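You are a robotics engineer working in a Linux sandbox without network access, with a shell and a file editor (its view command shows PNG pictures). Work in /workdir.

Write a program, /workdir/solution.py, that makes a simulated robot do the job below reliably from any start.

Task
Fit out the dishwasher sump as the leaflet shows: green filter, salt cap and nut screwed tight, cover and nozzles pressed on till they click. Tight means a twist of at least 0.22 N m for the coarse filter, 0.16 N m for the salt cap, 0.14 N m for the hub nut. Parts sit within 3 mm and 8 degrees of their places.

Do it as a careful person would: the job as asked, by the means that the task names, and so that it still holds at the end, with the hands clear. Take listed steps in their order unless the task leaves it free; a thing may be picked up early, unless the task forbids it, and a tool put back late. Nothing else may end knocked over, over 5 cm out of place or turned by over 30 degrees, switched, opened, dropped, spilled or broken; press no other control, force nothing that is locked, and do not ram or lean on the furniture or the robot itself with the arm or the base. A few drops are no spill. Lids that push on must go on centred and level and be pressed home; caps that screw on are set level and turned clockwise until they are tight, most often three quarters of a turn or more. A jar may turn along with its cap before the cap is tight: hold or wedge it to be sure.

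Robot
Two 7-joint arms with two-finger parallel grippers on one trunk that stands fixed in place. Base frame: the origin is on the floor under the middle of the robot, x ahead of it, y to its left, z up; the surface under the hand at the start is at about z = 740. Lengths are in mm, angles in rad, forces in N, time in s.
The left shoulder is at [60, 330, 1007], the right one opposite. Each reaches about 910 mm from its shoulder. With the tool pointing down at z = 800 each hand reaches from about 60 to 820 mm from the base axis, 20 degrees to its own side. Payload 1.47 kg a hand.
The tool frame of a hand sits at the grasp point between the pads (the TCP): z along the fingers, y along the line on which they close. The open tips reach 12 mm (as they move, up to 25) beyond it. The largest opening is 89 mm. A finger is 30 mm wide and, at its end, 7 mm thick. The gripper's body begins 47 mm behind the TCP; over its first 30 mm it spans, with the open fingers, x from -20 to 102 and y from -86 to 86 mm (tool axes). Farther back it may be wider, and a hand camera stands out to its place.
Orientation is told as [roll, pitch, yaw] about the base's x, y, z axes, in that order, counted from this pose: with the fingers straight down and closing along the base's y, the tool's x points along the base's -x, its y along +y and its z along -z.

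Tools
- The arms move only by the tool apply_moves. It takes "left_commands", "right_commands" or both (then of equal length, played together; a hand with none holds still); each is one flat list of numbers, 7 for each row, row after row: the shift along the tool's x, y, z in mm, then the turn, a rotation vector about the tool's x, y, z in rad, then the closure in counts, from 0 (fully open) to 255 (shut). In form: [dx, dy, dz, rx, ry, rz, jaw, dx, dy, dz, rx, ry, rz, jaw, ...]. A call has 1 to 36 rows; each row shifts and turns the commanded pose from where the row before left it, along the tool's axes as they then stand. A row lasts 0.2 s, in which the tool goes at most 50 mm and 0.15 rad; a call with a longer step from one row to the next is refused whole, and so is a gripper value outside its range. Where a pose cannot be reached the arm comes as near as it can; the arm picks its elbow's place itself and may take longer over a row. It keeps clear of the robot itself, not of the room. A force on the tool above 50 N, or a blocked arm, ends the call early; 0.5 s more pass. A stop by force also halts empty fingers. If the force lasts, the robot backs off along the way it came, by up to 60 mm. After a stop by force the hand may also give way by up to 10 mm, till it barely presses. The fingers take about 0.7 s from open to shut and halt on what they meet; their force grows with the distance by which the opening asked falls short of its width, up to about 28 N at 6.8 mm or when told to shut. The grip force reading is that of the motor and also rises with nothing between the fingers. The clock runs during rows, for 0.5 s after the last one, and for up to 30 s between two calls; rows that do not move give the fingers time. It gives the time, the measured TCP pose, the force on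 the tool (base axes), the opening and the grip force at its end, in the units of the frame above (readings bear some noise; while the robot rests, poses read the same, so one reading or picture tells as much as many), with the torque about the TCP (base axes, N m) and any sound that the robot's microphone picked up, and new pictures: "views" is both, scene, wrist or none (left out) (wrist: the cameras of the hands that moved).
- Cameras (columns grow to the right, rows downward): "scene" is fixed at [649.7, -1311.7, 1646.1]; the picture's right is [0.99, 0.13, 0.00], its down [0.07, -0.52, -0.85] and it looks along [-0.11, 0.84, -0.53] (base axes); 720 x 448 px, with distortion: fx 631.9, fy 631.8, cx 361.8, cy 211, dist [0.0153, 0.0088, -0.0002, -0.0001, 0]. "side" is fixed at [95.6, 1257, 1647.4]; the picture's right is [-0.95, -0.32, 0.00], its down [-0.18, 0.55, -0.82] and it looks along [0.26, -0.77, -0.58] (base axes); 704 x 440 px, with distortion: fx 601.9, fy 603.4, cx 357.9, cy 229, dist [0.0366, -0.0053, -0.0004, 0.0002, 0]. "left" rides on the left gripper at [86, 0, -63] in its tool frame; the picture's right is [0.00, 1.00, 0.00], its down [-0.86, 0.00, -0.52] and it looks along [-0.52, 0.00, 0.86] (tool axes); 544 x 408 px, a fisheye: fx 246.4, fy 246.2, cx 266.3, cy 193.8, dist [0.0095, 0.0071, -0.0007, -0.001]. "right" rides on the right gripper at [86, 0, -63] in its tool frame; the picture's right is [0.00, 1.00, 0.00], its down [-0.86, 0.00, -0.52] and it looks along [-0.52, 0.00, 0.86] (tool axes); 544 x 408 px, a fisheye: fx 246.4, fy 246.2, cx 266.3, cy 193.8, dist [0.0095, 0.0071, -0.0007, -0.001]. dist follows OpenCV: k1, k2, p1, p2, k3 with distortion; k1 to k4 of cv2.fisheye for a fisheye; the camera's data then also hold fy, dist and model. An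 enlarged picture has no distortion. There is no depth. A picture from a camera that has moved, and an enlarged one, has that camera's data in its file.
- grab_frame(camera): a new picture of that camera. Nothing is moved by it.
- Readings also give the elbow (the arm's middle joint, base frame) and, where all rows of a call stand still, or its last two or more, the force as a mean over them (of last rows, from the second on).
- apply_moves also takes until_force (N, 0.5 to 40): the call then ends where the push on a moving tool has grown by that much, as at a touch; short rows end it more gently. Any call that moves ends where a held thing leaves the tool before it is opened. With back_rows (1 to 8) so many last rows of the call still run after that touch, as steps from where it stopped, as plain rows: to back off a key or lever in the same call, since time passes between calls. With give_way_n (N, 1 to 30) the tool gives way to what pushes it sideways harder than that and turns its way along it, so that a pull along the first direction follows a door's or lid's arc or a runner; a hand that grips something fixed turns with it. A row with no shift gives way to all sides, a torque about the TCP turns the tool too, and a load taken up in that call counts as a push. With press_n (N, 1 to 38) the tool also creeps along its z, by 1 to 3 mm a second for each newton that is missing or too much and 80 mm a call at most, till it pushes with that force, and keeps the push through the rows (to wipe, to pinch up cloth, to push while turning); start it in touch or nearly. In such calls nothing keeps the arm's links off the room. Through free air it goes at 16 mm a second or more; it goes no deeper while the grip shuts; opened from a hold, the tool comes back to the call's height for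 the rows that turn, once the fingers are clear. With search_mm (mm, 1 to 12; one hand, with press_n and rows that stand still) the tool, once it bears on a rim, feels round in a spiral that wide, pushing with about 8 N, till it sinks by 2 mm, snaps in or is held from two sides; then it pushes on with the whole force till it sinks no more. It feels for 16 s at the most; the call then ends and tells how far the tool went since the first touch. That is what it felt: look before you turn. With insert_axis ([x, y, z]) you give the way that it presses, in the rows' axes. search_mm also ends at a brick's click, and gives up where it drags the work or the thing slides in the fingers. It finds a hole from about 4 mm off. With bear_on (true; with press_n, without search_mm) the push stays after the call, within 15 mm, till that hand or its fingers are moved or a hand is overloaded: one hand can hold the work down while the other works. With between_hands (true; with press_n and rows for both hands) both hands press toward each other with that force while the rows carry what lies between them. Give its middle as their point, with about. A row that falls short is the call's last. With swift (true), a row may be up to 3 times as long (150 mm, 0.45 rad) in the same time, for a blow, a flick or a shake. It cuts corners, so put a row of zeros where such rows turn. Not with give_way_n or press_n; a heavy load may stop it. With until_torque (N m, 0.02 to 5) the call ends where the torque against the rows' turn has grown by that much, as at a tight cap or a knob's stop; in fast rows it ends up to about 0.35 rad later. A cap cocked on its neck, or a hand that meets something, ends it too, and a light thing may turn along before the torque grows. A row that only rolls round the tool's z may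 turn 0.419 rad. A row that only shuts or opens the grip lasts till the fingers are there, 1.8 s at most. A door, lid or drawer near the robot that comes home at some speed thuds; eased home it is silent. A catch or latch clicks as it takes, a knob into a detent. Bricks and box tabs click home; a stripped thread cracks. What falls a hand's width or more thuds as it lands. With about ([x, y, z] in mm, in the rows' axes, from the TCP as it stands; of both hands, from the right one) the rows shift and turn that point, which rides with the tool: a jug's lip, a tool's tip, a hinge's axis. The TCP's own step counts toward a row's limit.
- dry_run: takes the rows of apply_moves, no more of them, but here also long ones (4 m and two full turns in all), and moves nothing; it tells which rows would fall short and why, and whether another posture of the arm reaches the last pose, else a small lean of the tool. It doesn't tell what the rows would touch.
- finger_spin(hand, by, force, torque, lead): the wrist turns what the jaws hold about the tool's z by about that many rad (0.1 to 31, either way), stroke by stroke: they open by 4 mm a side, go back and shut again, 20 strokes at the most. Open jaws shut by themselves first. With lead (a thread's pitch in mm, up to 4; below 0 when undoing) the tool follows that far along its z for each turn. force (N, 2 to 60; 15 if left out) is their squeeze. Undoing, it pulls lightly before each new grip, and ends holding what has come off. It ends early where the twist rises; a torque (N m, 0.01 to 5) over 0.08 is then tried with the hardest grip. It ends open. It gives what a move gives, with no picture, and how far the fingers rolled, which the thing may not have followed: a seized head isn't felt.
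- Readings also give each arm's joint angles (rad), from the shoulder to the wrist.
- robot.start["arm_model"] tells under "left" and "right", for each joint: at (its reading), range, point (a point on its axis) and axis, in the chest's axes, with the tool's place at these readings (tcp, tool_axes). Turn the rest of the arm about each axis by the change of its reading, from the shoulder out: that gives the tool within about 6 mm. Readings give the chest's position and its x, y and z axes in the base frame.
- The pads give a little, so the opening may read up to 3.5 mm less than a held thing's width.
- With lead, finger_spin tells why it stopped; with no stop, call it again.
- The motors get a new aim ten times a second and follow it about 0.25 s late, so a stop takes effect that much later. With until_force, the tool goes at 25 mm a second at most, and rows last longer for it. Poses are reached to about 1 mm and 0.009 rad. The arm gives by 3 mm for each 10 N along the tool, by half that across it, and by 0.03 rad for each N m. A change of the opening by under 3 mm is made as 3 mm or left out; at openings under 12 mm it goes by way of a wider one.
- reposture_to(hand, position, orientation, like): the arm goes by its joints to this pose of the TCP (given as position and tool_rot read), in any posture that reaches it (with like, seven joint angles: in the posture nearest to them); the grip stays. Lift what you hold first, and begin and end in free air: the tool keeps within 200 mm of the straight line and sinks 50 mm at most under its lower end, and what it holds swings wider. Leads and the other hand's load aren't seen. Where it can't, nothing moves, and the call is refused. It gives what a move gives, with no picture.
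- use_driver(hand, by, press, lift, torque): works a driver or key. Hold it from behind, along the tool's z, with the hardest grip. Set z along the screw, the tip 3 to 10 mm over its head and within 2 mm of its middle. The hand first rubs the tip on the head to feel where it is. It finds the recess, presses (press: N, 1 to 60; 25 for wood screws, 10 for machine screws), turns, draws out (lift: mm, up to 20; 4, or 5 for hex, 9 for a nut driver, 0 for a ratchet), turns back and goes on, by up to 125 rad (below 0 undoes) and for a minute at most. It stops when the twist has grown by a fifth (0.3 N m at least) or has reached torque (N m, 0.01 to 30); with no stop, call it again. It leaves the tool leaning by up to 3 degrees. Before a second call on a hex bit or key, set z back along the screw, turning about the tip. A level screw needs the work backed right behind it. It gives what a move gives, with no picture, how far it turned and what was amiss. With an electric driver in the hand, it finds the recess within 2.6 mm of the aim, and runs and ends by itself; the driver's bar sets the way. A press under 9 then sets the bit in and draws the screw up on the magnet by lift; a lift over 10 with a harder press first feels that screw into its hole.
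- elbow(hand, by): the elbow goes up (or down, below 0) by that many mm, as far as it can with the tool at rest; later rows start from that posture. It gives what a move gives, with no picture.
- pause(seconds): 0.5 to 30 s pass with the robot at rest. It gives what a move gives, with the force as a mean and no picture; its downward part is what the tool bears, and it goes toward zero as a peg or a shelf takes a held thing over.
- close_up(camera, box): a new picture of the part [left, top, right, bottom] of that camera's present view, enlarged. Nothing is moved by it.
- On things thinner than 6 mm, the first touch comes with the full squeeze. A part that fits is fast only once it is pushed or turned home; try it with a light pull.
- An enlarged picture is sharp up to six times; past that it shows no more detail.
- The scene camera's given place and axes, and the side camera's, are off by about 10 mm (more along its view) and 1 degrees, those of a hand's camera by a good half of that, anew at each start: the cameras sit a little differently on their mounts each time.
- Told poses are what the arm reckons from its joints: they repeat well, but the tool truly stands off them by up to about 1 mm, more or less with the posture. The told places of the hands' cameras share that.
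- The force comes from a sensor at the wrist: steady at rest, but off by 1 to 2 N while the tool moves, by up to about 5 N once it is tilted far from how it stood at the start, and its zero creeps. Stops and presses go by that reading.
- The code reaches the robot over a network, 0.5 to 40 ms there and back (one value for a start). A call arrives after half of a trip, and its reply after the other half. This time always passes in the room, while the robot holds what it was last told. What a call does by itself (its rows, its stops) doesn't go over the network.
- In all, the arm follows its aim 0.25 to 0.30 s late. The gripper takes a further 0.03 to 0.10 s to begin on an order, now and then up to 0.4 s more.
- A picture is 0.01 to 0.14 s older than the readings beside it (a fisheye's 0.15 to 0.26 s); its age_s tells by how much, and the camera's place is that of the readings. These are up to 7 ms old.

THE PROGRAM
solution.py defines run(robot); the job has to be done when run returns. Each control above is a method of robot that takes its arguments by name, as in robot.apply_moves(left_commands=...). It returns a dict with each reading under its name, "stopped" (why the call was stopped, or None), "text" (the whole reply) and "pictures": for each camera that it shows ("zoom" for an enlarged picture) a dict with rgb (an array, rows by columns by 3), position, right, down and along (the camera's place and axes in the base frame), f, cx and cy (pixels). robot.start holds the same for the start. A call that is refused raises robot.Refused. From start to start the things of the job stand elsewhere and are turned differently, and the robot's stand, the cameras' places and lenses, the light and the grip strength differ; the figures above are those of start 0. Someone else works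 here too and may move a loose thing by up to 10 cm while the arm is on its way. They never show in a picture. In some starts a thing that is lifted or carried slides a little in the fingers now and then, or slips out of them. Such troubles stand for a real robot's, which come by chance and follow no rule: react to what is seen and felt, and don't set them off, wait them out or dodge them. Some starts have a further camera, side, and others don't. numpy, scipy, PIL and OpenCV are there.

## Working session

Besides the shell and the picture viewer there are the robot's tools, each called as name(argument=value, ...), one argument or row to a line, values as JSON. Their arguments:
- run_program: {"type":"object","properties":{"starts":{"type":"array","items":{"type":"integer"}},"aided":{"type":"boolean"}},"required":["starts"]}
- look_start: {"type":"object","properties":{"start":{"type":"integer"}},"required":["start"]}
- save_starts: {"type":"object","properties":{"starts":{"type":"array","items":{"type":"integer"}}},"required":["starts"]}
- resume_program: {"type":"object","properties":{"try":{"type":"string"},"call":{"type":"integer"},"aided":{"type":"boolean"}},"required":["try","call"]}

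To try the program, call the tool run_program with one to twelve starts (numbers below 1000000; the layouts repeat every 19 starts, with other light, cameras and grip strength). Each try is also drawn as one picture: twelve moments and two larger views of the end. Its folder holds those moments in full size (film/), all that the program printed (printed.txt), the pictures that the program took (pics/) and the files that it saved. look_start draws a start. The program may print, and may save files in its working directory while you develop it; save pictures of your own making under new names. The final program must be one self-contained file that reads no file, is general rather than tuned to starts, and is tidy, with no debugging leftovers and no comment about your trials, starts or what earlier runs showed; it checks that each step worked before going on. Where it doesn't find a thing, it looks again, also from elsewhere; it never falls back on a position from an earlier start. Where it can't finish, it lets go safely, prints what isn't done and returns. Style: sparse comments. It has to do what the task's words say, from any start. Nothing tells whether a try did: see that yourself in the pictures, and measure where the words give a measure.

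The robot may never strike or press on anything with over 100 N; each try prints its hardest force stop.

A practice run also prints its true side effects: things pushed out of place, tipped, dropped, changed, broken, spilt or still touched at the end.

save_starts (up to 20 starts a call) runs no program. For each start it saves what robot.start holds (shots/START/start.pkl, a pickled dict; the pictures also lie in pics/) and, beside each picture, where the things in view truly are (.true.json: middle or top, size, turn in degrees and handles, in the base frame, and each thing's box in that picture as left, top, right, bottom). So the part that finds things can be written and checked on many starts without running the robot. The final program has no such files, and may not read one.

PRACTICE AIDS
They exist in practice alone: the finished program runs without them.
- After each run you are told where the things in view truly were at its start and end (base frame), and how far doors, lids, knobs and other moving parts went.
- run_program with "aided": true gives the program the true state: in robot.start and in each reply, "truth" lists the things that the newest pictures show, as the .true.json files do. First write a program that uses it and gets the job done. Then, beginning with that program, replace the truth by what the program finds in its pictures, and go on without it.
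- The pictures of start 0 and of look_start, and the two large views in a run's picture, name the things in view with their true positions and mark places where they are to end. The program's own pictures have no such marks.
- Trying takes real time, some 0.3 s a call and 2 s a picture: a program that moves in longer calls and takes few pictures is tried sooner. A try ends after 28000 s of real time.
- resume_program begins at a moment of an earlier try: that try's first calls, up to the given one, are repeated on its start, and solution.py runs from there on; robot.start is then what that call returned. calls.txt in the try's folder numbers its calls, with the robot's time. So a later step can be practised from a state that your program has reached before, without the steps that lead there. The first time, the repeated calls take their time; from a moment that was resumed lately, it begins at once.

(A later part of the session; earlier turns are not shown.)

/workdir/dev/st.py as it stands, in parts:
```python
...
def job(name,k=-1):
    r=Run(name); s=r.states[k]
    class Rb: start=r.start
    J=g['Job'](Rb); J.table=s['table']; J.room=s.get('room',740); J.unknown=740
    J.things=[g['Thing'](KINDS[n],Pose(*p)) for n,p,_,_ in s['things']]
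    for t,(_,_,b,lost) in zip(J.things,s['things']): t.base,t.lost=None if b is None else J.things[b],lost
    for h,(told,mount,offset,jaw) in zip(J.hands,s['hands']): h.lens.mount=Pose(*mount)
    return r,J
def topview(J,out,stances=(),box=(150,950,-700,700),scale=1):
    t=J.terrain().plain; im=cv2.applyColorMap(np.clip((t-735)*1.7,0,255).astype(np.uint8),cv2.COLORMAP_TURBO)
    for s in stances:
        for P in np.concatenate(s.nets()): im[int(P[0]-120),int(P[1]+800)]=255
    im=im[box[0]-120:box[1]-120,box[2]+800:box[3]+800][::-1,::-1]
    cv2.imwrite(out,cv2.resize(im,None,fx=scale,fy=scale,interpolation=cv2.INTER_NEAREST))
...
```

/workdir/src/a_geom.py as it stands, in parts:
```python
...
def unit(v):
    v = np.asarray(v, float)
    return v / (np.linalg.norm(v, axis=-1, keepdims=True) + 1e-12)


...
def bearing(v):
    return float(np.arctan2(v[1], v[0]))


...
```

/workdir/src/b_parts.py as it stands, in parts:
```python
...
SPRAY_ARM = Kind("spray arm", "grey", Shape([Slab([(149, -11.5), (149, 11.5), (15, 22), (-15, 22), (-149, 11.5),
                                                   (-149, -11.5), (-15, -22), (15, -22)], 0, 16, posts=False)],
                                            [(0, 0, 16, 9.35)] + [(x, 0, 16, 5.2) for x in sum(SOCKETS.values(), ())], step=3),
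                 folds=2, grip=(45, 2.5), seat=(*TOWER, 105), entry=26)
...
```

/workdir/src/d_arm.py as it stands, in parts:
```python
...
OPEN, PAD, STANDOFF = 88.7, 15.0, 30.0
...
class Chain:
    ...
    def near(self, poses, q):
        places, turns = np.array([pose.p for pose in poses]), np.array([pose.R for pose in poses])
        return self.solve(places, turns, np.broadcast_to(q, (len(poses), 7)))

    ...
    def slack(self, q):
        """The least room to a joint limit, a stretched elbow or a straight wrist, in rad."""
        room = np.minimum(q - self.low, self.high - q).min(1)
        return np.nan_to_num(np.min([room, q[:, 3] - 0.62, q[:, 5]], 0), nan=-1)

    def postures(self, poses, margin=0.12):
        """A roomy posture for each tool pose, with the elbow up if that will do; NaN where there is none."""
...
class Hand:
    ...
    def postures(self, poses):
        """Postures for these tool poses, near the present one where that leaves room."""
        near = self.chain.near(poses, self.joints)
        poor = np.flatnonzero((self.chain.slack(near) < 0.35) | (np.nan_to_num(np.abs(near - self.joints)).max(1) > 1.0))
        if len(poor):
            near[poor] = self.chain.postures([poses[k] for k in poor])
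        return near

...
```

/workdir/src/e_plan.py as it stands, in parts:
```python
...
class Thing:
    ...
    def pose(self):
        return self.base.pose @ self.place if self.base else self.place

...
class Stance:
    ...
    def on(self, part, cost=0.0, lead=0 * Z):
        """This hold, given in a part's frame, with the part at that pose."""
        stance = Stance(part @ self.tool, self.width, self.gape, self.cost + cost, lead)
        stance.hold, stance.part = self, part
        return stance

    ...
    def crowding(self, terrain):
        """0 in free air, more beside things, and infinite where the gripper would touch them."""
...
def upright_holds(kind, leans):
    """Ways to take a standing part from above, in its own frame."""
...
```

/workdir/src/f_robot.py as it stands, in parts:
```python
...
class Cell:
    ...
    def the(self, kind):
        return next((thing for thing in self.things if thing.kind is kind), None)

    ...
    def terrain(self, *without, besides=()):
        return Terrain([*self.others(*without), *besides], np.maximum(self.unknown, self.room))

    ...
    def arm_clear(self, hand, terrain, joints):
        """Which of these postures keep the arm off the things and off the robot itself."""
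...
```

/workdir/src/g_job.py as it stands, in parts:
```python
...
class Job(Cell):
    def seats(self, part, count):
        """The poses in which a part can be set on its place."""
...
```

```bash
cd /workdir && sed -n 905,976p runs/046_start52/log.txt | grep -v "fit#1[56][0-9] check" | cut -c1-190 | tail -52; ./py dev/ov.py 046_start52 /tmp/o.png -c 4 -s 380 v148-152 159 168
```

```text
 875 1310.5       . r apply 2  [ 355.3 -104.   810.7] F [ 0.5 -0.2  0.9] Tz 0.04 w 89.0 
 878 1313.5       . r apply 2  [ 355.7 -104.   885.6] F [ 0.4 -0.3  0.5] Tz 0.04 w 89.0 
 879 1319.7       . r repos 0  [ 352.3 -118.3  885.5] F [ 0.4 -0.3  0.7] Tz 0.04 w 89.0 
 880 1321.2       . r apply 3  [ 352.4 -118.9  810. ] F [ 0.5 -0.5  0.8] Tz 0.04 w 89.0 
 882 1322.5     fit#151 study teal nozzle v [145, 146] score 0.86 [ 354.6  -100.12  753.97] tilt 111.8>-73 yaw 109.2 moved [-4.03  3.81  2.1 ] [ 42.76 -28.8  113.08]
 882 1322.5     fit#152 study teal nozzle v [145, 146] score 1.18 [356.87 -98.   749.58] tilt 90.0>-86 yaw -176.2 moved [-3.94  4.73  1.79] [ 25.09  -9.97 103.22]
 882 1322.5     fit#153 settle teal nozzle v [145, 146] score 0.76 [356.87 -98.   749.57] tilt 90.0>-86 yaw -176.1 moved [-0.    0.    0.58] [ 0.01  0.   -0.  ]
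 882 1322.5 < study True cpu 1.2
 882 1322.5 < search None cpu 4.4
 882 1322.5 > settings  teal nozzle
 882 1322.5 < settings  cpu 0.3
 882 1322.5 > dislodge teal nozzle 
 882 1322.5 > detour teal nozzle 
 882 1322.5 < detour <right cost 1.0 [ 357.82 -111.47  767.03] tilt 0.0>42 yaw 94.1 w 18+12 q [ 0.57  0.1   0.06  2.62 -0.01  0.43  2.14]> <right cost 0.1 [ 578.75 -222.16  775.46] tilt 0.0>
 882 1322.5 > pick teal nozzle <right cost 1.0 [ 357.82 -111.47  767.03] tilt 0.0>42 yaw 94.1 w 18+12 q [ 0.57  0.1   0.06  2.62 -0.01  0.43  2.14]>
 883 1329.3       . r apply 1  [ 352.5 -118.8  810.2] F [ 0.3 -0.2  0.6] Tz 0.03 w 30.7 
 884 1330.7       . r apply 2  [ 352.5 -118.6  856.6] F [ 0.4 -0.3  0.9] Tz 0.04 w 30.7 
 885 1332.2       . r repos 0  [ 357.6 -110.6  856. ] F [ 0.1 -0.2  0.6] Tz 0.03 w 30.7 
 886 1333.5       . r apply 2  [ 357.1 -110.5  806.3] F [ 0.2 -0.4  0.7] Tz 0.03 w 30.7 
 887 1336.0       . r apply 9 {'until_force': 6} [ 357.6 -110.4  765.9] F [ 0.4 -0.3  0.8] Tz 0.04 w 30.7 
 889 1337.3     fit#154 pick teal nozzle v [147] score 0.80 [356.59 -98.27 749.64] tilt 89.9>-86 yaw -174.8 moved [-0.22 -0.27  0.08] [-0.09 -0.01  0.29]
 890 1339.1       . r apply 1  [ 357.6 -110.5  766. ] F [ 0.3 -0.4  0.7] Tz 0.04 w 17.6 
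 891 1340.7       . r apply 4  [ 357.  -110.7  800.6] F [ 0.3 -0.4  0.4] Tz 0.03 w 17.6 
 891 1340.7 > put_down right <right cost 0.1 [ 578.75 -222.16  775.46] tilt 0.0>60 yaw 60.0 w 18+12 q [ 0.15  0.48  0.06  2.   -0.05  0.67  2.33]>
 892 1342.2       . r apply 3  [ 357.4 -110.8  901. ] F [ 0.3 -0.4  0.5] Tz 0.03 w 17.6 
 893 1344.6       . r repos 0  [ 577.7 -220.2  901.8] F [ 0.5 -0.4  0.5] Tz 0.04 w 17.6 
 894 1346.9       . r apply 4  [ 578.8 -220.9  805.2] F [ 0.3 -0.4  0.6] Tz 0.03 w 17.6 
 895 1350.2       . r apply 11 {'until_force': 4} [ 578.9 -221.1  773.8] F [ 0.4 -0.3  1.1] Tz 0.04 w 17.6 stopped in row 11 (right hand): the force on the tool changed by as much as was ask
 896 1351.3       . r apply 1  [ 578.9 -221.1  773.8] F [ 0.3 -0.3  0.8] Tz 0.04 w 30.4 
 897 1352.7       . r apply 3  [ 578.5 -221.   803.9] F [ 0.3 -0.5  0.6] Tz 0.04 w 30.4 
 897 1352.7 < dislodge None cpu 3.7
 897 1352.7 > study right teal nozzle
 898 1354.0       . r apply 1  [ 578.5 -220.9  803.8] F [ 0.3 -0.5  0.7] Tz 0.05 w 89.0 
 899 1355.3       . r repos 0  [ 571.9 -226.3  820.6] F [ 0.4 -0.3  0.7] Tz 0.04 w 89.0 
 902 1359.8       . r repos 0  [ 587.4 -227.3  820.6] F [ 0.3 -0.2  0.7] Tz 0.04 w 89.0 
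 904 1361.1     fit#155 study teal nozzle v [148, 149] score 1.15 [ 585.46 -210.94  757.58] tilt 89.8>-120 yaw 150.7 moved [-0.14 -0.34  0.17] [ 4.17  7.25 -0.39]
 904 1361.1     fit#156 settle teal nozzle v [148, 149] score 0.77 [ 585.47 -210.93  757.59] tilt 89.9>-120 yaw 150.3 moved [0.   0.01 0.61] [-0.06  0.03 -0.03]
 904 1361.1 < study True cpu 0.7
 904 1361.1 > settings  teal nozzle
 904 1361.1 < settings  cpu 0.3
 904 1361.1 > pick teal nozzle <right cost 1.4 [ 571.81 -234.56  775.76] tilt 4.0>-120 yaw 60.0 w 18+12 q [0.17 0.43 0.   2.08 0.1  0.58 2.19]>
 905 1363.6       . r apply 1  [ 587.3 -227.3  820.7] F [ 0.3 -0.3  0.7] Tz 0.04 w 30.7 
 906 1366.5       . r repos 0  [ 571.4 -233.2  814.9] F [ 0.4 -0.4  0.8] Tz 0.05 w 30.7 
 907 1369.0       . r apply 9 {'until_force': 6} [ 571.3 -233.1  775. ] F [ 0.4 -0.3  0.8] Tz 0.05 w 30.7 
 909 1374.2     fit#157 pick teal nozzle v [150] score 0.80 [ 585.49 -210.42  757.6 ] tilt 89.8>-120 yaw 150.8 moved [0.05 0.49 0.02] [-0.07  0.04  0.17]
 910 1375.9       . r apply 1  [ 571.5 -233.1  775.4] F [ 0.5 -0.4  0.8] Tz 0.05 w 17.6 
 911 1377.4       . r apply 4  [ 571.9 -233.9  809.9] F [ 0.3 -0.6  0.5] Tz 0.04 w 17.6 
 913 1378.7 > plug right
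 914 1380.7       . r apply 4  [ 571.  -233.2  934.4] F [ 0.4 -0.3  0.3] Tz 0.04 w 17.6 
 915 1382.5       . r repos 0  [517.9 -62.2 934.2] F [-0.1 -0.5  0.4] Tz 0.05 w 17.6 
 916 1384.4       . r repos 0  [464.5 106.2 935.6] F [ 0.1 -0.3  0.2] Tz 0.09 w 17.6 
 917 1385.6       . r apply 2  [464.3 106.  909. ] F [-0.1 -0.4  0.2] Tz 0.1 w 17.6 
```

View /tmp/o.png

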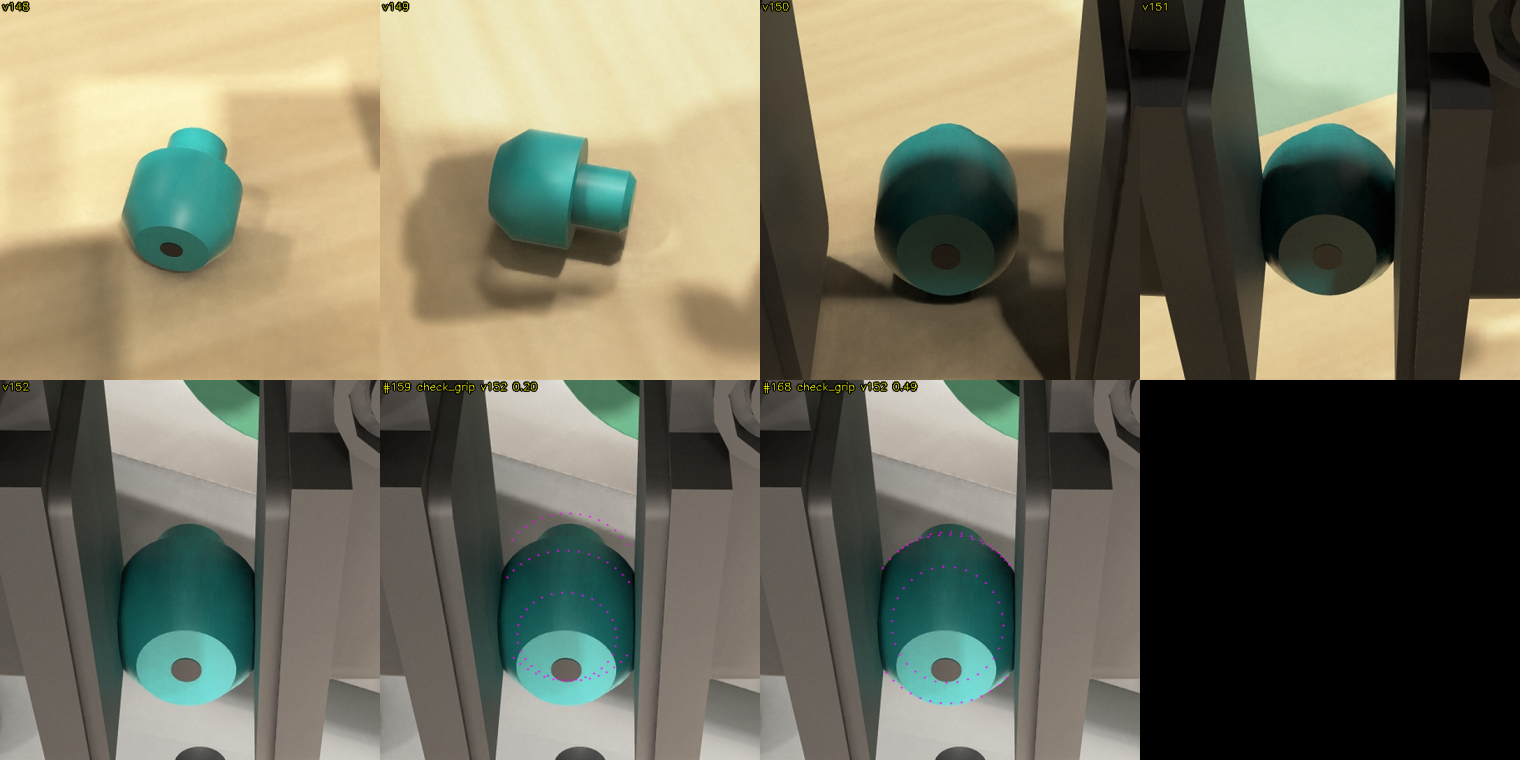

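run_program(
  starts=[59,60,61,62,63,69,74,75],
)

```text
start 59: the program ran to its end; ended at 1603 s after 1258 calls; force stops 0; side effects: none; picture: runs/047_start59/film.png
truly, at the start (base frame, mm): dishwasher sump middle [502.0, 75.0, 805.0], turned -95.0 degrees; pump impeller middle [325.0, 299.0, 754.0], turned 98.0 degrees; check valve middle [519.0, 244.0, 751.0], turned -120.0 degrees; sieve plate middle [656.0, 440.0, 761.0], turned -40.0 degrees; fine filter middle [437.0, 527.0, 778.0], turned 109.0 degrees; bearing ring middle [527.0, -281.0, 757.0], turned -92.0 degrees; spare spray arm middle [585.0, -438.0, 753.0], turned 169.0 degrees; pump cover middle [655.0, 287.0, 760.0], turned -167.0 degrees; coarse filter middle [483.0, 396.0, 778.0], turned -93.0 degrees; salt cap middle [357.0, 437.0, 757.0], turned -37.0 degrees; hub nut middle [346.0, 25.0, 748.0], turned 36.0 degrees; orange nozzle middle [577.0, -104.0, 749.0], turned -76.0 degrees; teal nozzle middle [319.0, -375.0, 749.0], turned 102.0 degrees; teal nozzle middle [505.0, -209.0, 757.0], turned -102.0 degrees; teal nozzle middle [595.0, -304.0, 757.0], turned -7.0 degrees; teal nozzle middle [585.0, -221.0, 757.0], turned -125.0 degrees
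truly, at the end (base frame, mm): dishwasher sump middle [501.0, 76.0, 805.0], turned -95.0 degrees; pump impeller middle [456.0, 43.0, 810.0], turned 61.0 degrees; check valve middle [451.0, -12.0, 804.0], turned -28.0 degrees; sieve plate middle [493.0, 131.0, 809.0], turned -94.0 degrees; fine filter middle [492.0, 131.0, 784.0], turned 59.0 degrees; bearing ring middle [561.0, 70.0, 842.0], turned -59.0 degrees; spare spray arm middle [561.0, 70.0, 853.0], turned -94.0 degrees; pump cover middle [456.0, 43.0, 813.0], turned 159.0 degrees; coarse filter middle [493.0, 131.0, 804.0], turned -96.0 degrees; salt cap middle [549.0, -10.0, 809.0], turned 119.0 degrees; hub nut middle [561.0, 71.0, 870.0], turned -126.0 degrees; orange nozzle middle [551.0, -64.0, 863.0], turned 173.0 degrees; teal nozzle middle [554.0, -24.0, 863.0], turned 89.0 degrees; teal nozzle middle [565.0, 125.0, 863.0], turned 146.0 degrees; teal nozzle middle [568.0, 165.0, 863.0], turned 150.0 degrees; teal nozzle middle [557.0, 16.0, 863.0], turned -115.0 degrees
Setback: no free way was found for the right hand.

start 60: the program ran to its end; ended at 2375 s after 1546 calls; force stops 0; side effects: none; picture: runs/047_start60/film.png
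truly, at the start (base frame, mm): dishwasher sump middle [480.0, 80.0, 805.0], turned -89.0 degrees; pump impeller middle [312.0, 81.0, 750.0], turned 27.0 degrees; check valve middle [264.0, 424.0, 751.0], turned 103.0 degrees; sieve plate middle [555.0, 519.0, 757.0], turned 163.0 degrees; fine filter middle [423.0, 530.0, 774.0], turned 32.0 degrees; bearing ring middle [460.0, -255.0, 757.0], turned -90.0 degrees; spare spray arm middle [455.0, -412.0, 755.0], turned -42.0 degrees; pump cover middle [312.0, 294.0, 760.0], turned 70.0 degrees; coarse filter middle [481.0, 332.0, 778.0], turned -167.0 degrees; salt cap middle [308.0, 182.0, 749.0], turned -163.0 degrees; hub nut middle [466.0, -95.0, 748.0], turned -76.0 degrees; orange nozzle middle [315.0, -136.0, 757.0], turned -107.0 degrees; teal nozzle middle [282.0, -33.0, 749.0], turned 29.0 degrees; teal nozzle middle [592.0, -49.0, 749.0], turned 86.0 degrees; teal nozzle middle [315.0, 18.0, 749.0], turned -29.0 degrees; teal nozzle middle [509.0, -224.0, 757.0], turned -168.0 degrees
truly, at the end (base frame, mm): dishwasher sump middle [480.0, 80.0, 805.0], turned -89.0 degrees; pump impeller middle [438.0, 44.0, 810.0], turned 31.0 degrees; check valve middle [438.0, -13.0, 804.0], turned -8.0 degrees; sieve plate middle [466.0, 135.0, 809.0], turned 91.0 degrees; fine filter middle [467.0, 135.0, 784.0], turned -36.0 degrees; bearing ring middle [541.0, 81.0, 842.0], turned -61.0 degrees; spare spray arm middle [455.0, -412.0, 755.0], turned -42.0 degrees; pump cover middle [438.0, 44.0, 813.0], turned 46.0 degrees; coarse filter middle [467.0, 135.0, 804.0], turned -91.0 degrees; salt cap middle [535.0, -1.0, 809.0], turned -67.0 degrees; hub nut middle [466.0, -95.0, 748.0], turned -76.0 degrees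; orange nozzle middle [315.0, -136.0, 757.0], turned -107.0 degrees; teal nozzle middle [282.0, -33.0, 749.0], turned 29.0 degrees; teal nozzle middle [440.0, -181.0, 757.0], turned 0.0 degrees; teal nozzle middle [410.0, 5.0, 749.0], turned -179.0 degrees; teal nozzle middle [509.0, -224.0, 757.0], turned -168.0 degrees
Setback: the check valve slipped from the fingers.
Setback: the check valve is no longer where it was.
Setback: the spray arm was not found.
Setback: the spray arm was not found.
Setback: the spray arm was not found.
Setback: the spray arm was not found.
Setback: the spray arm was not found.
Setback: the spray arm was not found.
Setback: the spray arm was not found.
Setback: the spray arm was not found.
Gave up: the spray arm was not found. Not done: spray arm, hub nut, teal nozzle, teal nozzle, teal nozzle, teal nozzle, orange nozzle, orange nozzle.

start 61: the program ran to its end; ended at 1892 s after 1446 calls; force stops 0; side effects: none; picture: runs/047_start61/film.png
truly, at the start (base frame, mm): dishwasher sump middle [648.0, -87.0, 805.0], turned 177.0 degrees; pump impeller middle [439.0, 283.0, 755.0], turned -3.0 degrees; check valve middle [468.0, -29.0, 754.0], turned -166.0 degrees; sieve plate middle [713.0, 146.0, 761.0], turned -13.0 degrees; fine filter middle [573.0, 345.0, 778.0], turned 39.0 degrees; bearing ring middle [630.0, -395.0, 757.0], turned -90.0 degrees; spare spray arm middle [619.0, -485.0, 756.0], turned 0.0 degrees; pump cover middle [439.0, 64.0, 752.0], turned -15.0 degrees; coarse filter middle [598.0, 220.0, 778.0], turned 70.0 degrees; salt cap middle [695.0, 352.0, 754.0], turned 46.0 degrees; hub nut middle [475.0, -576.0, 748.0], turned 154.0 degrees; orange nozzle middle [444.0, -237.0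, 749.0], turned 27.0 degrees; teal nozzle middle [441.0, -100.0, 749.0], turned 92.0 degrees; teal nozzle middle [654.0, -279.0, 757.0], turned -154.0 degrees; teal nozzle middle [483.0, -74.0, 749.0], turned -167.0 degrees; teal nozzle middle [413.0, -145.0, 749.0], turned -10.0 degrees
truly, at the end (base frame, mm): dishwasher sump middle [648.0, -88.0, 805.0], turned 177.0 degrees; pump impeller middle [615.0, -43.0, 810.0], turned -49.0 degrees; check valve middle [559.0, -40.0, 804.0], turned -171.0 degrees; sieve plate middle [703.0, -78.0, 809.0], turned -3.0 degrees; fine filter middle [703.0, -78.0, 784.0], turned -17.0 degrees; bearing ring middle [644.0, -148.0, 842.0], turned -65.0 degrees; spare spray arm middle [644.0, -147.0, 853.0], turned -3.0 degrees; pump cover middle [615.0, -43.0, 813.0], turned -16.0 degrees; coarse filter middle [704.0, -78.0, 804.0], turned 175.0 degrees; salt cap middle [563.0, -137.0, 809.0], turned 143.0 degrees; hub nut middle [644.0, -148.0, 870.0], turned 22.0 degrees; orange nozzle middle [779.0, -155.0, 863.0], turned -109.0 degrees; teal nozzle middle [739.0, -153.0, 863.0], turned -101.0 degrees; teal nozzle middle [699.0, -150.0, 863.0], turned -144.0 degrees; teal nozzle middle [589.0, -144.0, 863.0], turned 102.0 degrees; teal nozzle middle [549.0, -142.0, 863.0], turned -103.0 degrees
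Setback: the teal nozzle is no longer where it was.
Setback: the fingers met something beside the teal nozzle.
Setback: the teal nozzle has moved in the fingers.
Setback: the teal nozzle is no longer where it was.

start 62: the program ran to its end; ended at 1434 s after 1026 calls; force stops 0; side effects: none; picture: runs/047_start62/film.png
truly, at the start (base frame, mm): dishwasher sump middle [399.0, -78.0, 805.0], turned -90.0 degrees; pump impeller middle [576.0, -69.0, 750.0], turned 153.0 degrees; check valve middle [468.0, -234.0, 754.0], turned 6.0 degrees; sieve plate middle [582.0, 319.0, 759.0], turned 35.0 degrees; fine filter middle [419.0, 428.0, 770.0], turned 2.0 degrees; bearing ring middle [418.0, -443.0, 757.0], turned -89.0 degrees; spare spray arm middle [396.0, -612.0, 753.0], turned -166.0 degrees; pump cover middle [296.0, 165.0, 760.0], turned 19.0 degrees; coarse filter middle [354.0, 244.0, 778.0], turned -20.0 degrees; salt cap middle [263.0, 361.0, 757.0], turned 174.0 degrees; hub nut middle [258.0, -307.0, 753.0], turned 127.0 degrees; orange nozzle middle [244.0, -201.0, 749.0], turned 161.0 degrees; teal nozzle middle [212.0, -366.0, 749.0], turned 141.0 degrees; teal nozzle middle [418.0, -519.0, 757.0], turned 48.0 degrees; teal nozzle middle [361.0, -246.0, 749.0], turned -1.0 degrees; teal nozzle middle [267.0, -102.0, 749.0], turned 8.0 degrees
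truly, at the end (base frame, mm): dishwasher sump middle [399.0, -78.0, 805.0], turned -89.0 degrees; pump impeller middle [356.0, -114.0, 810.0], turned 157.0 degrees; check valve middle [356.0, -170.0, 804.0], turned 20.0 degrees; sieve plate middle [385.0, -22.0, 809.0], turned 90.0 degrees; fine filter middle [384.0, -22.0, 784.0], turned -61.0 degrees; bearing ring middle [458.0, -77.0, 842.0], turned -37.0 degrees; spare spray arm middle [458.0, -77.0, 853.0], turned -88.0 degrees; pump cover middle [356.0, -114.0, 813.0], turned -11.0 degrees; coarse filter middle [385.0, -23.0, 804.0], turned 90.0 degrees; salt cap middle [453.0, -159.0, 809.0], turned -67.0 degrees; hub nut middle [459.0, -77.0, 870.0], turned -34.0 degrees; orange nozzle middle [421.0, 179.0, 757.0], turned -30.0 degrees; teal nozzle middle [212.0, -366.0, 749.0], turned 141.0 degrees; teal nozzle middle [419.0, -516.0, 757.0], turned 72.0 degrees; teal nozzle middle [457.0, -22.0, 863.0], turned 163.0 degrees; teal nozzle middle [639.0, 183.0, 749.0], turned 120.0 degrees
Setback: the place of the teal nozzle is out of reach.
Setback: the place of the teal nozzle is out of reach.
Setback: the place of the teal nozzle is out of reach.
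Setback: the place of the teal nozzle is out of reach.
Setback: the place of the teal nozzle is out of reach.
Setback: the place of the teal nozzle is out of reach.
Setback: the place of the teal nozzle is out of reach.
Setback: the place of the teal nozzle is out of reach.
Gave up: the place of the teal nozzle is out of reach. Not done: teal nozzle, teal nozzle, teal nozzle, orange nozzle, orange nozzle.

start 63: the program ran to its end; ended at 1649 s after 1331 calls; force stops 0; side effects: none; picture: runs/047_start63/film.png
truly, at the start (base frame, mm): dishwasher sump middle [440.0, -11.0, 805.0], turned 85.0 degrees; pump impeller middle [471.0, 487.0, 756.0], turned 67.0 degrees; check valve middle [361.0, 217.0, 762.0], turned 139.0 degrees; sieve plate middle [492.0, 380.0, 764.0], turned -87.0 degrees; fine filter middle [288.0, 180.0, 774.0], turned 97.0 degrees; bearing ring middle [427.0, -297.0, 757.0], turned -89.0 degrees; spare spray arm middle [372.0, -450.0, 755.0], turned 142.0 degrees; pump cover middle [267.0, 67.0, 752.0], turned -143.0 degrees; coarse filter middle [381.0, 376.0, 778.0], turned -53.0 degrees; salt cap middle [240.0, 284.0, 757.0], turned 134.0 degrees; hub nut middle [253.0, -5.0, 748.0], turned -72.0 degrees; orange nozzle middle [383.0, -237.0, 757.0], turned -110.0 degrees; teal nozzle middle [314.0, -303.0, 757.0], turned 48.0 degrees; teal nozzle middle [263.0, -251.0, 757.0], turned 159.0 degrees; teal nozzle middle [479.0, -256.0, 757.0], turned -118.0 degrees; teal nozzle middle [520.0, -207.0, 757.0], turned 162.0 degrees
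truly, at the end (base frame, mm): dishwasher sump middle [440.0, -11.0, 805.0], turned 85.0 degrees; pump impeller middle [486.0, 22.0, 810.0], turned -13.0 degrees; check valve middle [491.0, 77.0, 804.0], turned 130.0 degrees; sieve plate middle [449.0, -67.0, 809.0], turned -95.0 degrees; fine filter middle [449.0, -67.0, 784.0], turned 94.0 degrees; bearing ring middle [380.0, -6.0, 842.0], turned -51.0 degrees; spare spray arm middle [381.0, -6.0, 853.0], turned -95.0 degrees; pump cover middle [486.0, 22.0, 813.0], turned -123.0 degrees; coarse filter middle [449.0, -67.0, 804.0], turned -97.0 degrees; salt cap middle [393.0, 75.0, 809.0], turned -21.0 degrees; hub nut middle [381.0, -6.0, 870.0], turned 100.0 degrees; orange nozzle middle [369.0, -140.0, 864.0], turned -53.0 degrees; teal nozzle middle [388.0, 89.0, 863.0], turned 139.0 degrees; teal nozzle middle [373.0, -100.0, 863.0], turned 148.0 degrees; teal nozzle middle [376.0, -60.0, 863.0], turned 155.0 degrees; teal nozzle middle [385.0, 49.0, 863.0], turned 147.0 degrees
Setback: no free way was found for the right hand.

start 69: the program ran to its end; ended at 1664 s after 1333 calls; force stops 0; side effects: none; picture: runs/047_start69/film.png
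truly, at the start (base frame, mm): dishwasher sump middle [515.0, 10.0, 805.0], turned -90.0 degrees; pump impeller middle [657.0, 137.0, 750.0], turned -23.0 degrees; check valve middle [361.0, 36.0, 754.0], turned 170.0 degrees; sieve plate middle [626.0, 302.0, 761.0], turned -88.0 degrees; fine filter middle [484.0, 235.0, 778.0], turned 120.0 degrees; bearing ring middle [513.0, -340.0, 757.0], turned -94.0 degrees; spare spray arm middle [495.0, -419.0, 756.0], turned 169.0 degrees; pump cover middle [366.0, 384.0, 760.0], turned 69.0 degrees; coarse filter middle [501.0, 339.0, 778.0], turned -99.0 degrees; salt cap middle [361.0, 493.0, 755.0], turned 46.0 degrees; hub nut middle [655.0, 79.0, 748.0], turned -48.0 degrees; orange nozzle middle [364.0, -20.0, 749.0], turned 21.0 degrees; teal nozzle middle [410.0, -300.0, 757.0], turned 134.0 degrees; teal nozzle middle [516.0, -486.0, 749.0], turned 93.0 degrees; teal nozzle middle [605.0, -361.0, 757.0], turned 14.0 degrees; teal nozzle middle [359.0, -96.0, 749.0], turned 121.0 degrees
truly, at the end (base frame, mm): dishwasher sump middle [515.0, 10.0, 805.0], turned -90.0 degrees; pump impeller middle [472.0, -26.0, 810.0], turned -47.0 degrees; check valve middle [472.0, -82.0, 804.0], turned 167.0 degrees; sieve plate middle [502.0, 65.0, 809.0], turned -90.0 degrees; fine filter middle [502.0, 65.0, 784.0], turned 101.0 degrees; bearing ring middle [575.0, 11.0, 842.0], turned 50.0 degrees; spare spray arm middle [575.0, 11.0, 853.0], turned -90.0 degrees; pump cover middle [472.0, -26.0, 813.0], turned 21.0 degrees; coarse filter middle [502.0, 65.0, 804.0], turned -92.0 degrees; salt cap middle [569.0, -72.0, 809.0], turned 160.0 degrees; hub nut middle [575.0, 10.0, 870.0], turned 69.0 degrees; orange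 nozzle middle [575.0, 145.0, 863.0], turned 97.0 degrees; teal nozzle middle [575.0, -44.0, 863.0], turned 82.0 degrees; teal nozzle middle [575.0, -84.0, 863.0], turned -101.0 degrees; teal nozzle middle [575.0, 106.0, 863.0], turned 145.0 degrees; teal nozzle middle [575.0, 66.0, 863.0], turned -178.0 degrees
Setback: the bearing ring can't be fitted with this grip.

start 74: the program ran to its end; ended at 1805 s after 1390 calls; force stops 0; side effects: none; picture: runs/047_start74/film.png
truly, at the start (base frame, mm): dishwasher sump middle [560.0, -29.0, 805.0], turned -91.0 degrees; pump impeller middle [610.0, 479.0, 750.0], turned -154.0 degrees; check valve middle [712.0, -49.0, 754.0], turned -129.0 degrees; sieve plate middle [766.0, 266.0, 754.0], turned -159.0 degrees; fine filter middle [456.0, 178.0, 778.0], turned 121.0 degrees; bearing ring middle [573.0, -359.0, 757.0], turned -88.0 degrees; spare spray arm middle [622.0, -488.0, 756.0], turned 178.0 degrees; pump cover middle [576.0, 159.0, 760.0], turned 95.0 degrees; coarse filter middle [546.0, 246.0, 778.0], turned -88.0 degrees; salt cap middle [593.0, 387.0, 756.0], turned 151.0 degrees; hub nut middle [651.0, -380.0, 756.0], turned -30.0 degrees; orange nozzle middle [684.0, -292.0, 757.0], turned -19.0 degrees; teal nozzle middle [694.0, -122.0, 749.0], turned 58.0 degrees; teal nozzle middle [414.0, -226.0, 749.0], turned 10.0 degrees; teal nozzle middle [422.0, -91.0, 749.0], turned 76.0 degrees; teal nozzle middle [460.0, -402.0, 757.0], turned -57.0 degrees
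truly, at the end (base frame, mm): dishwasher sump middle [559.0, -29.0, 805.0], turned -91.0 degrees; pump impeller middle [515.0, -64.0, 810.0], turned 148.0 degrees; check valve middle [514.0, -120.0, 804.0], turned -128.0 degrees; sieve plate middle [548.0, 27.0, 809.0], turned 88.0 degrees; fine filter middle [548.0, 27.0, 784.0], turned -70.0 degrees; bearing ring middle [619.0, -30.0, 842.0], turned -57.0 degrees; spare spray arm middle [620.0, -30.0, 853.0], turned -92.0 degrees; pump cover middle [515.0, -64.0, 813.0], turned 82.0 degrees; coarse filter middle [548.0, 27.0, 804.0], turned -93.0 degrees; salt cap middle [611.0, -112.0, 809.0], turned -95.0 degrees; hub nut middle [619.0, -30.0, 870.0], turned -173.0 degrees; orange nozzle middle [624.0, 105.0, 863.0], turned 161.0 degrees; teal nozzle middle [616.0, -125.0, 863.0], turned -82.0 degrees; teal nozzle middle [621.0, 25.0, 863.0], turned 165.0 degrees; teal nozzle middle [618.0, -85.0, 863.0], turned -166.0 degrees; teal nozzle middle [623.0, 65.0, 863.0], turned 145.0 degrees
Setback: the pump cover is no longer where it was.
  return _methods._mean(a, axis=axis, dtype=dtype,
  ret = ret.dtype.type(ret / rcount)
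Setback: the fine filter slipped from the fingers.
Setback: the coarse filter slipped from the fingers.
Setback: no free way was found for the right hand.

start 75: the program ran to its end; ended at 1671 s after 1284 calls; force stops 0; side effects: none; picture: runs/047_start75/film.png
truly, at the start (base frame, mm): dishwasher sump middle [598.0, -8.0, 805.0], turned 89.0 degrees; pump impeller middle [418.0, 249.0, 758.0], turned -14.0 degrees; check valve middle [348.0, 119.0, 754.0], turned -82.0 degrees; sieve plate middle [620.0, 384.0, 760.0], turned -115.0 degrees; fine filter middle [466.0, 425.0, 775.0], turned -101.0 degrees; bearing ring middle [573.0, -345.0, 757.0], turned -90.0 degrees; spare spray arm middle [563.0, -435.0, 756.0], turned 0.0 degrees; pump cover middle [762.0, 201.0, 752.0], turned 154.0 degrees; coarse filter middle [492.0, 308.0, 778.0], turned 30.0 degrees; salt cap middle [426.0, 11.0, 749.0], turned 146.0 degrees; hub nut middle [522.0, -564.0, 748.0], turned -63.0 degrees; orange nozzle middle [692.0, -160.0, 749.0], turned -1.0 degrees; teal nozzle middle [380.0, -70.0, 749.0], turned -61.0 degrees; teal nozzle middle [499.0, -175.0, 749.0], turned 116.0 degrees; teal nozzle middle [530.0, -509.0, 749.0], turned -145.0 degrees; teal nozzle middle [636.0, -357.0, 757.0], turned -64.0 degrees
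truly, at the end (base frame, mm): dishwasher sump middle [598.0, -8.0, 805.0], turned 89.0 degrees; pump impeller middle [642.0, 27.0, 810.0], turned -29.0 degrees; check valve middle [642.0, 83.0, 804.0], turned -67.0 degrees; sieve plate middle [610.0, -63.0, 809.0], turned -91.0 degrees; fine filter middle [611.0, -63.0, 784.0], turned 148.0 degrees; bearing ring middle [539.0, -7.0, 842.0], turned -53.0 degrees; spare spray arm middle [538.0, -7.0, 853.0], turned 89.0 degrees; pump cover middle [642.0, 27.0, 813.0], turned 126.0 degrees; coarse filter middle [610.0, -63.0, 804.0], turned 88.0 degrees; salt cap middle [545.0, 74.0, 809.0], turned 16.0 degrees; hub nut middle [538.0, -7.0, 870.0], turned -179.0 degrees; orange nozzle middle [540.0, 128.0, 863.0], turned 164.0 degrees; teal nozzle middle [539.0, 48.0, 863.0], turned 165.0 degrees; teal nozzle middle [537.0, -62.0, 863.0], turned 168.0 degrees; teal nozzle middle [537.0, -102.0, 863.0], turned -129.0 degrees; teal nozzle middle [540.0, 88.0, 863.0], turned 134.0 degrees
Setback: the pump cover is no longer where it was.
```

```bash
cd /workdir; grep -E "spray arm" runs/047_start60/log.txt | cut -c1-190 | head -24; grep -n "=====" runs/047_start60/log.txt
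```

```text
 108  150.6     fit#15 spot spray arm v [14, 13, 9] score 0.38 [ 402.77 -369.98  743.04] tilt 7.6>25 yaw 135.5 moved [-0.28 -1.54 -5.03] [-3.18  6.87  0.08]
 711  975.9 ===== spray arm cpu 139
 720  992.7 > study right spray arm
 728 1004.5     fit#130 study spray arm v [127, 128] score 0.23 [ 405.91 -368.29  746.34] tilt 7.4>-137 yaw 137.0 moved [1.43 0.56 3.31] [  8.18 -12.3    1.23]
 728 1004.5     fit#131 study spray arm v [127, 128] score 0.22 [ 402.   -371.5   744.61] tilt 15.9>37 yaw 135.9 moved [ 0.03 -0.63  1.33] [-6.29  5.9   0.82]
 728 1004.5 > search spray arm
 734 1010.6     fit#132 spot spray arm v [130, 129] score 0.42 [ 413.12 -370.58  749.77] tilt 6.5>-123 yaw 136.7 moved [ 0.63 -1.34  1.72] [ 5.51 -3.47 -1.23]
 734 1010.6     fit#133 spot spray arm v [129, 130] score 0.12 [ 289.96 -283.5   746.22] tilt 10.1>-164 yaw 83.3 moved [-1.39 -1.9  -1.91] [ 3.42 -9.55 -6.58]
 734 1010.6     fit#134 spot spray arm v [130] score 0.09 [ 285.01 -162.34  747.25] tilt 4.1>-122 yaw 90.2 moved [ 0.7  -0.83  7.23] [ 3.54 -2.16 -1.76]
 734 1010.6 > study right spray arm
 740 1025.2     fit#135 study spray arm v [131, 132] score 0.22 [ 414.32 -370.42  751.2 ] tilt 9.3>-129 yaw 137.0 moved [ 0.87 -0.08  1.38] [ 1.66 -2.4   0.26]
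 740 1025.2     fit#136 study spray arm v [131, 132] score 0.22 [ 411.97 -371.2   748.98] tilt 5.3>-129 yaw 137.2 moved [-1.13 -0.43 -0.78] [-1.37  0.12  0.48]
 798 1095.5     fit#137 spot spray arm v [147, 146, 142] score 0.39 [ 402.5  -368.64  741.06] tilt 6.1>27 yaw 135.4 moved [-0.75 -0.24 -6.98] [-2.81  5.4  -0.02]
 798 1095.5     fit#138 spot spray arm v [147, 148] score 0.19 [ 310.46 -290.12  748.64] tilt 3.1>27 yaw 139.7 moved [0.84 0.08 0.62] [-1.4   2.75 -0.38]
 798 1095.5     fit#139 spot spray arm v [138, 133] score 0.19 [275.38 382.61 756.63] tilt 12.0>63 yaw 97.1 moved [ 0.14  4.08 16.46] [-10.5    5.71   2.31]
 798 1095.5     fit#140 spot spray arm v [139, 140] score 0.35 [419.21  98.18 802.3 ] tilt 6.2>167 yaw 89.4 moved [ 0.36 -1.63  2.2 ] [-1.36 -6.06 -0.1 ]
 798 1095.5     fit#141 spot spray arm v [140, 141] score 0.36 [562.49 102.5  796.48] tilt 17.0>-3 yaw 91.5 moved [-3.18  0.36 -3.93] [ 0.99 16.98 -0.2 ]
 798 1095.5     fit#142 spot spray arm v [148, 149, 140] score 0.25 [430.56 -23.34 798.15] tilt 7.7>-105 yaw 176.6 moved [ 0.27  1.62 -1.98] [ 7.45 -2.04 -0.25]
 798 1095.5 > study right spray arm
 804 1113.6     fit#143 study spray arm v [151, 152] score 0.25 [ 405.87 -366.13  752.68] tilt 14.6>-121 yaw 136.5 moved [ 1.59  0.38 11.4 ] [ 15.39 -12.89   0.12]
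 804 1113.6     fit#144 study spray arm v [151, 152] score 0.21 [ 400.11 -369.97  741.13] tilt 17.2>43 yaw 135.8 moved [-1.42 -0.1  -0.24] [-8.88  7.16  0.6 ]
 804 1113.6 > study left spray arm
 812 1127.9     fit#145 study spray arm v [153, 154] score 0.16 [564.56 104.34 805.06] tilt 3.1>-118 yaw 92.3 moved [-0.47  1.59  8.93] [  1.78 -18.46   0.14]
 812 1127.9     fit#146 study spray arm v [153, 154] score 0.11 [559.66 103.53 795.69] tilt 31.5>0 yaw 91.5 moved [-0.99  1.2  -1.62] [-1.23 14.48  0.26]
88: 108  150.6 ===== check valve cpu 51
344: 306  503.3 ===== impeller cpu 119
390: 346  542.7 ===== pump cover cpu 122
449: 402  605.8 ===== salt cap cpu 125
544: 491  739.0 ===== sieve plate cpu 129
586: 531  782.6 ===== fine filter cpu 131
643: 585  835.0 ===== coarse filter cpu 133
723: 659  925.6 ===== bearing ring cpu 136
779: 711  975.9 ===== spray arm cpu 139
```

```bash
cd /workdir && cat > /tmp/d2.py <<'E'
from st import *
r,J=job('047_start62',11)
part=[t for t in J.things if t.kind.name=='teal nozzle' and not t.base][0]
for h in J.hands: h.aim=h.home
ter=J.terrain(part)
print(J.the(SPRAY_ARM).pose.p, np.degrees(J.the(SPRAY_ARM).pose.yaw))
for hand in J.hands:
  for hold in upright_holds(part.kind,(0,))[1:]:
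    st=[]
    for seat in J.seats(part,24):
        lead = STANDOFF * Z - 65 * unit((seat @ hold.tool).axis * [1, 1, 0])
        st.append(hold.on(seat,lead=lead))
    joints=hand.postures([s.tool for s in st]); leads=hand.chain.near([s.tool+s.lead for s in st],joints)
    print(hand.side,hold.gape)
    for s,q,l in zip(st,joints,leads):
        c=s.crowding(ter)
        if c<np.inf: print('  ',s.part.p,'dir %.0f'%np.degrees(bearing(s.tool.axis)),c,'slack %.2f %.2f'%(hand.chain.slack(q[None])[0],hand.chain.slack(l[None])[0]),J.arm_clear(hand,ter,np.nan_to_num(q[None])),J.arm_clear(hand,ter,np.nan_to_num(l[None])),np.round(q,2).tolist())
topview(J,'/tmp/o.png')
E
./py /tmp/d2.py
```

```text
[458.7 -75.  845.1] 91.92349315830452
left 6
   [ 460.2 -130.   851.7] dir 30 1.0 slack 0.68 0.70 [False] [False] [1.31, 0.94, -0.0, 1.42, -1.34, 1.7, 2.38]
   [ 460.2 -130.   851.7] dir 150 1.0 slack -1.00 -1.00 [False] [False] [nan, nan, nan, nan, nan, nan, nan]
   [ 460.2 -130.   851.7] dir 165 1.0 slack -1.00 -1.00 [False] [False] [nan, nan, nan, nan, nan, nan, nan]
   [ 460.2 -130.   851.7] dir 180 0.0 slack -1.00 -1.00 [False] [False] [nan, nan, nan, nan, nan, nan, nan]
   [ 460.2 -130.   851.7] dir -165 1.0 slack -1.00 -1.00 [False] [False] [nan, nan, nan, nan, nan, nan, nan]
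right 6
   [ 460.2 -130.   851.7] dir 30 1.0 slack -1.00 -1.00 [False] [False] [nan, nan, nan, nan, nan, nan, nan]
   [ 460.2 -130.   851.7] dir 150 1.0 slack 0.51 -1.00 [False] [False] [0.05, 1.08, 0.0, 1.13, 0.78, 2.25, -2.54]
   [ 460.2 -130.   851.7] dir 165 1.0 slack -1.00 -1.00 [False] [False] [nan, nan, nan, nan, nan, nan, nan]
   [ 460.2 -130.   851.7] dir 180 0.0 slack -1.00 -1.00 [False] [False] [nan, nan, nan, nan, nan, nan, nan]
   [ 460.2 -130.   851.7] dir -165 1.0 slack -1.00 -1.00 [False] [False] [nan, nan, nan, nan, nan, nan, nan]
```

```bash
cd /workdir && ./py dev/ov.py 047_start60 /tmp/o2.png -c 4 -s 380 15 130 132 && python3 -c "
from PIL import Image
a=Image.open('/tmp/o.png'); print(a.size); a.crop((400,300,1100,800)).save('/tmp/o3.png')"
```

```text
(1400, 800)
```

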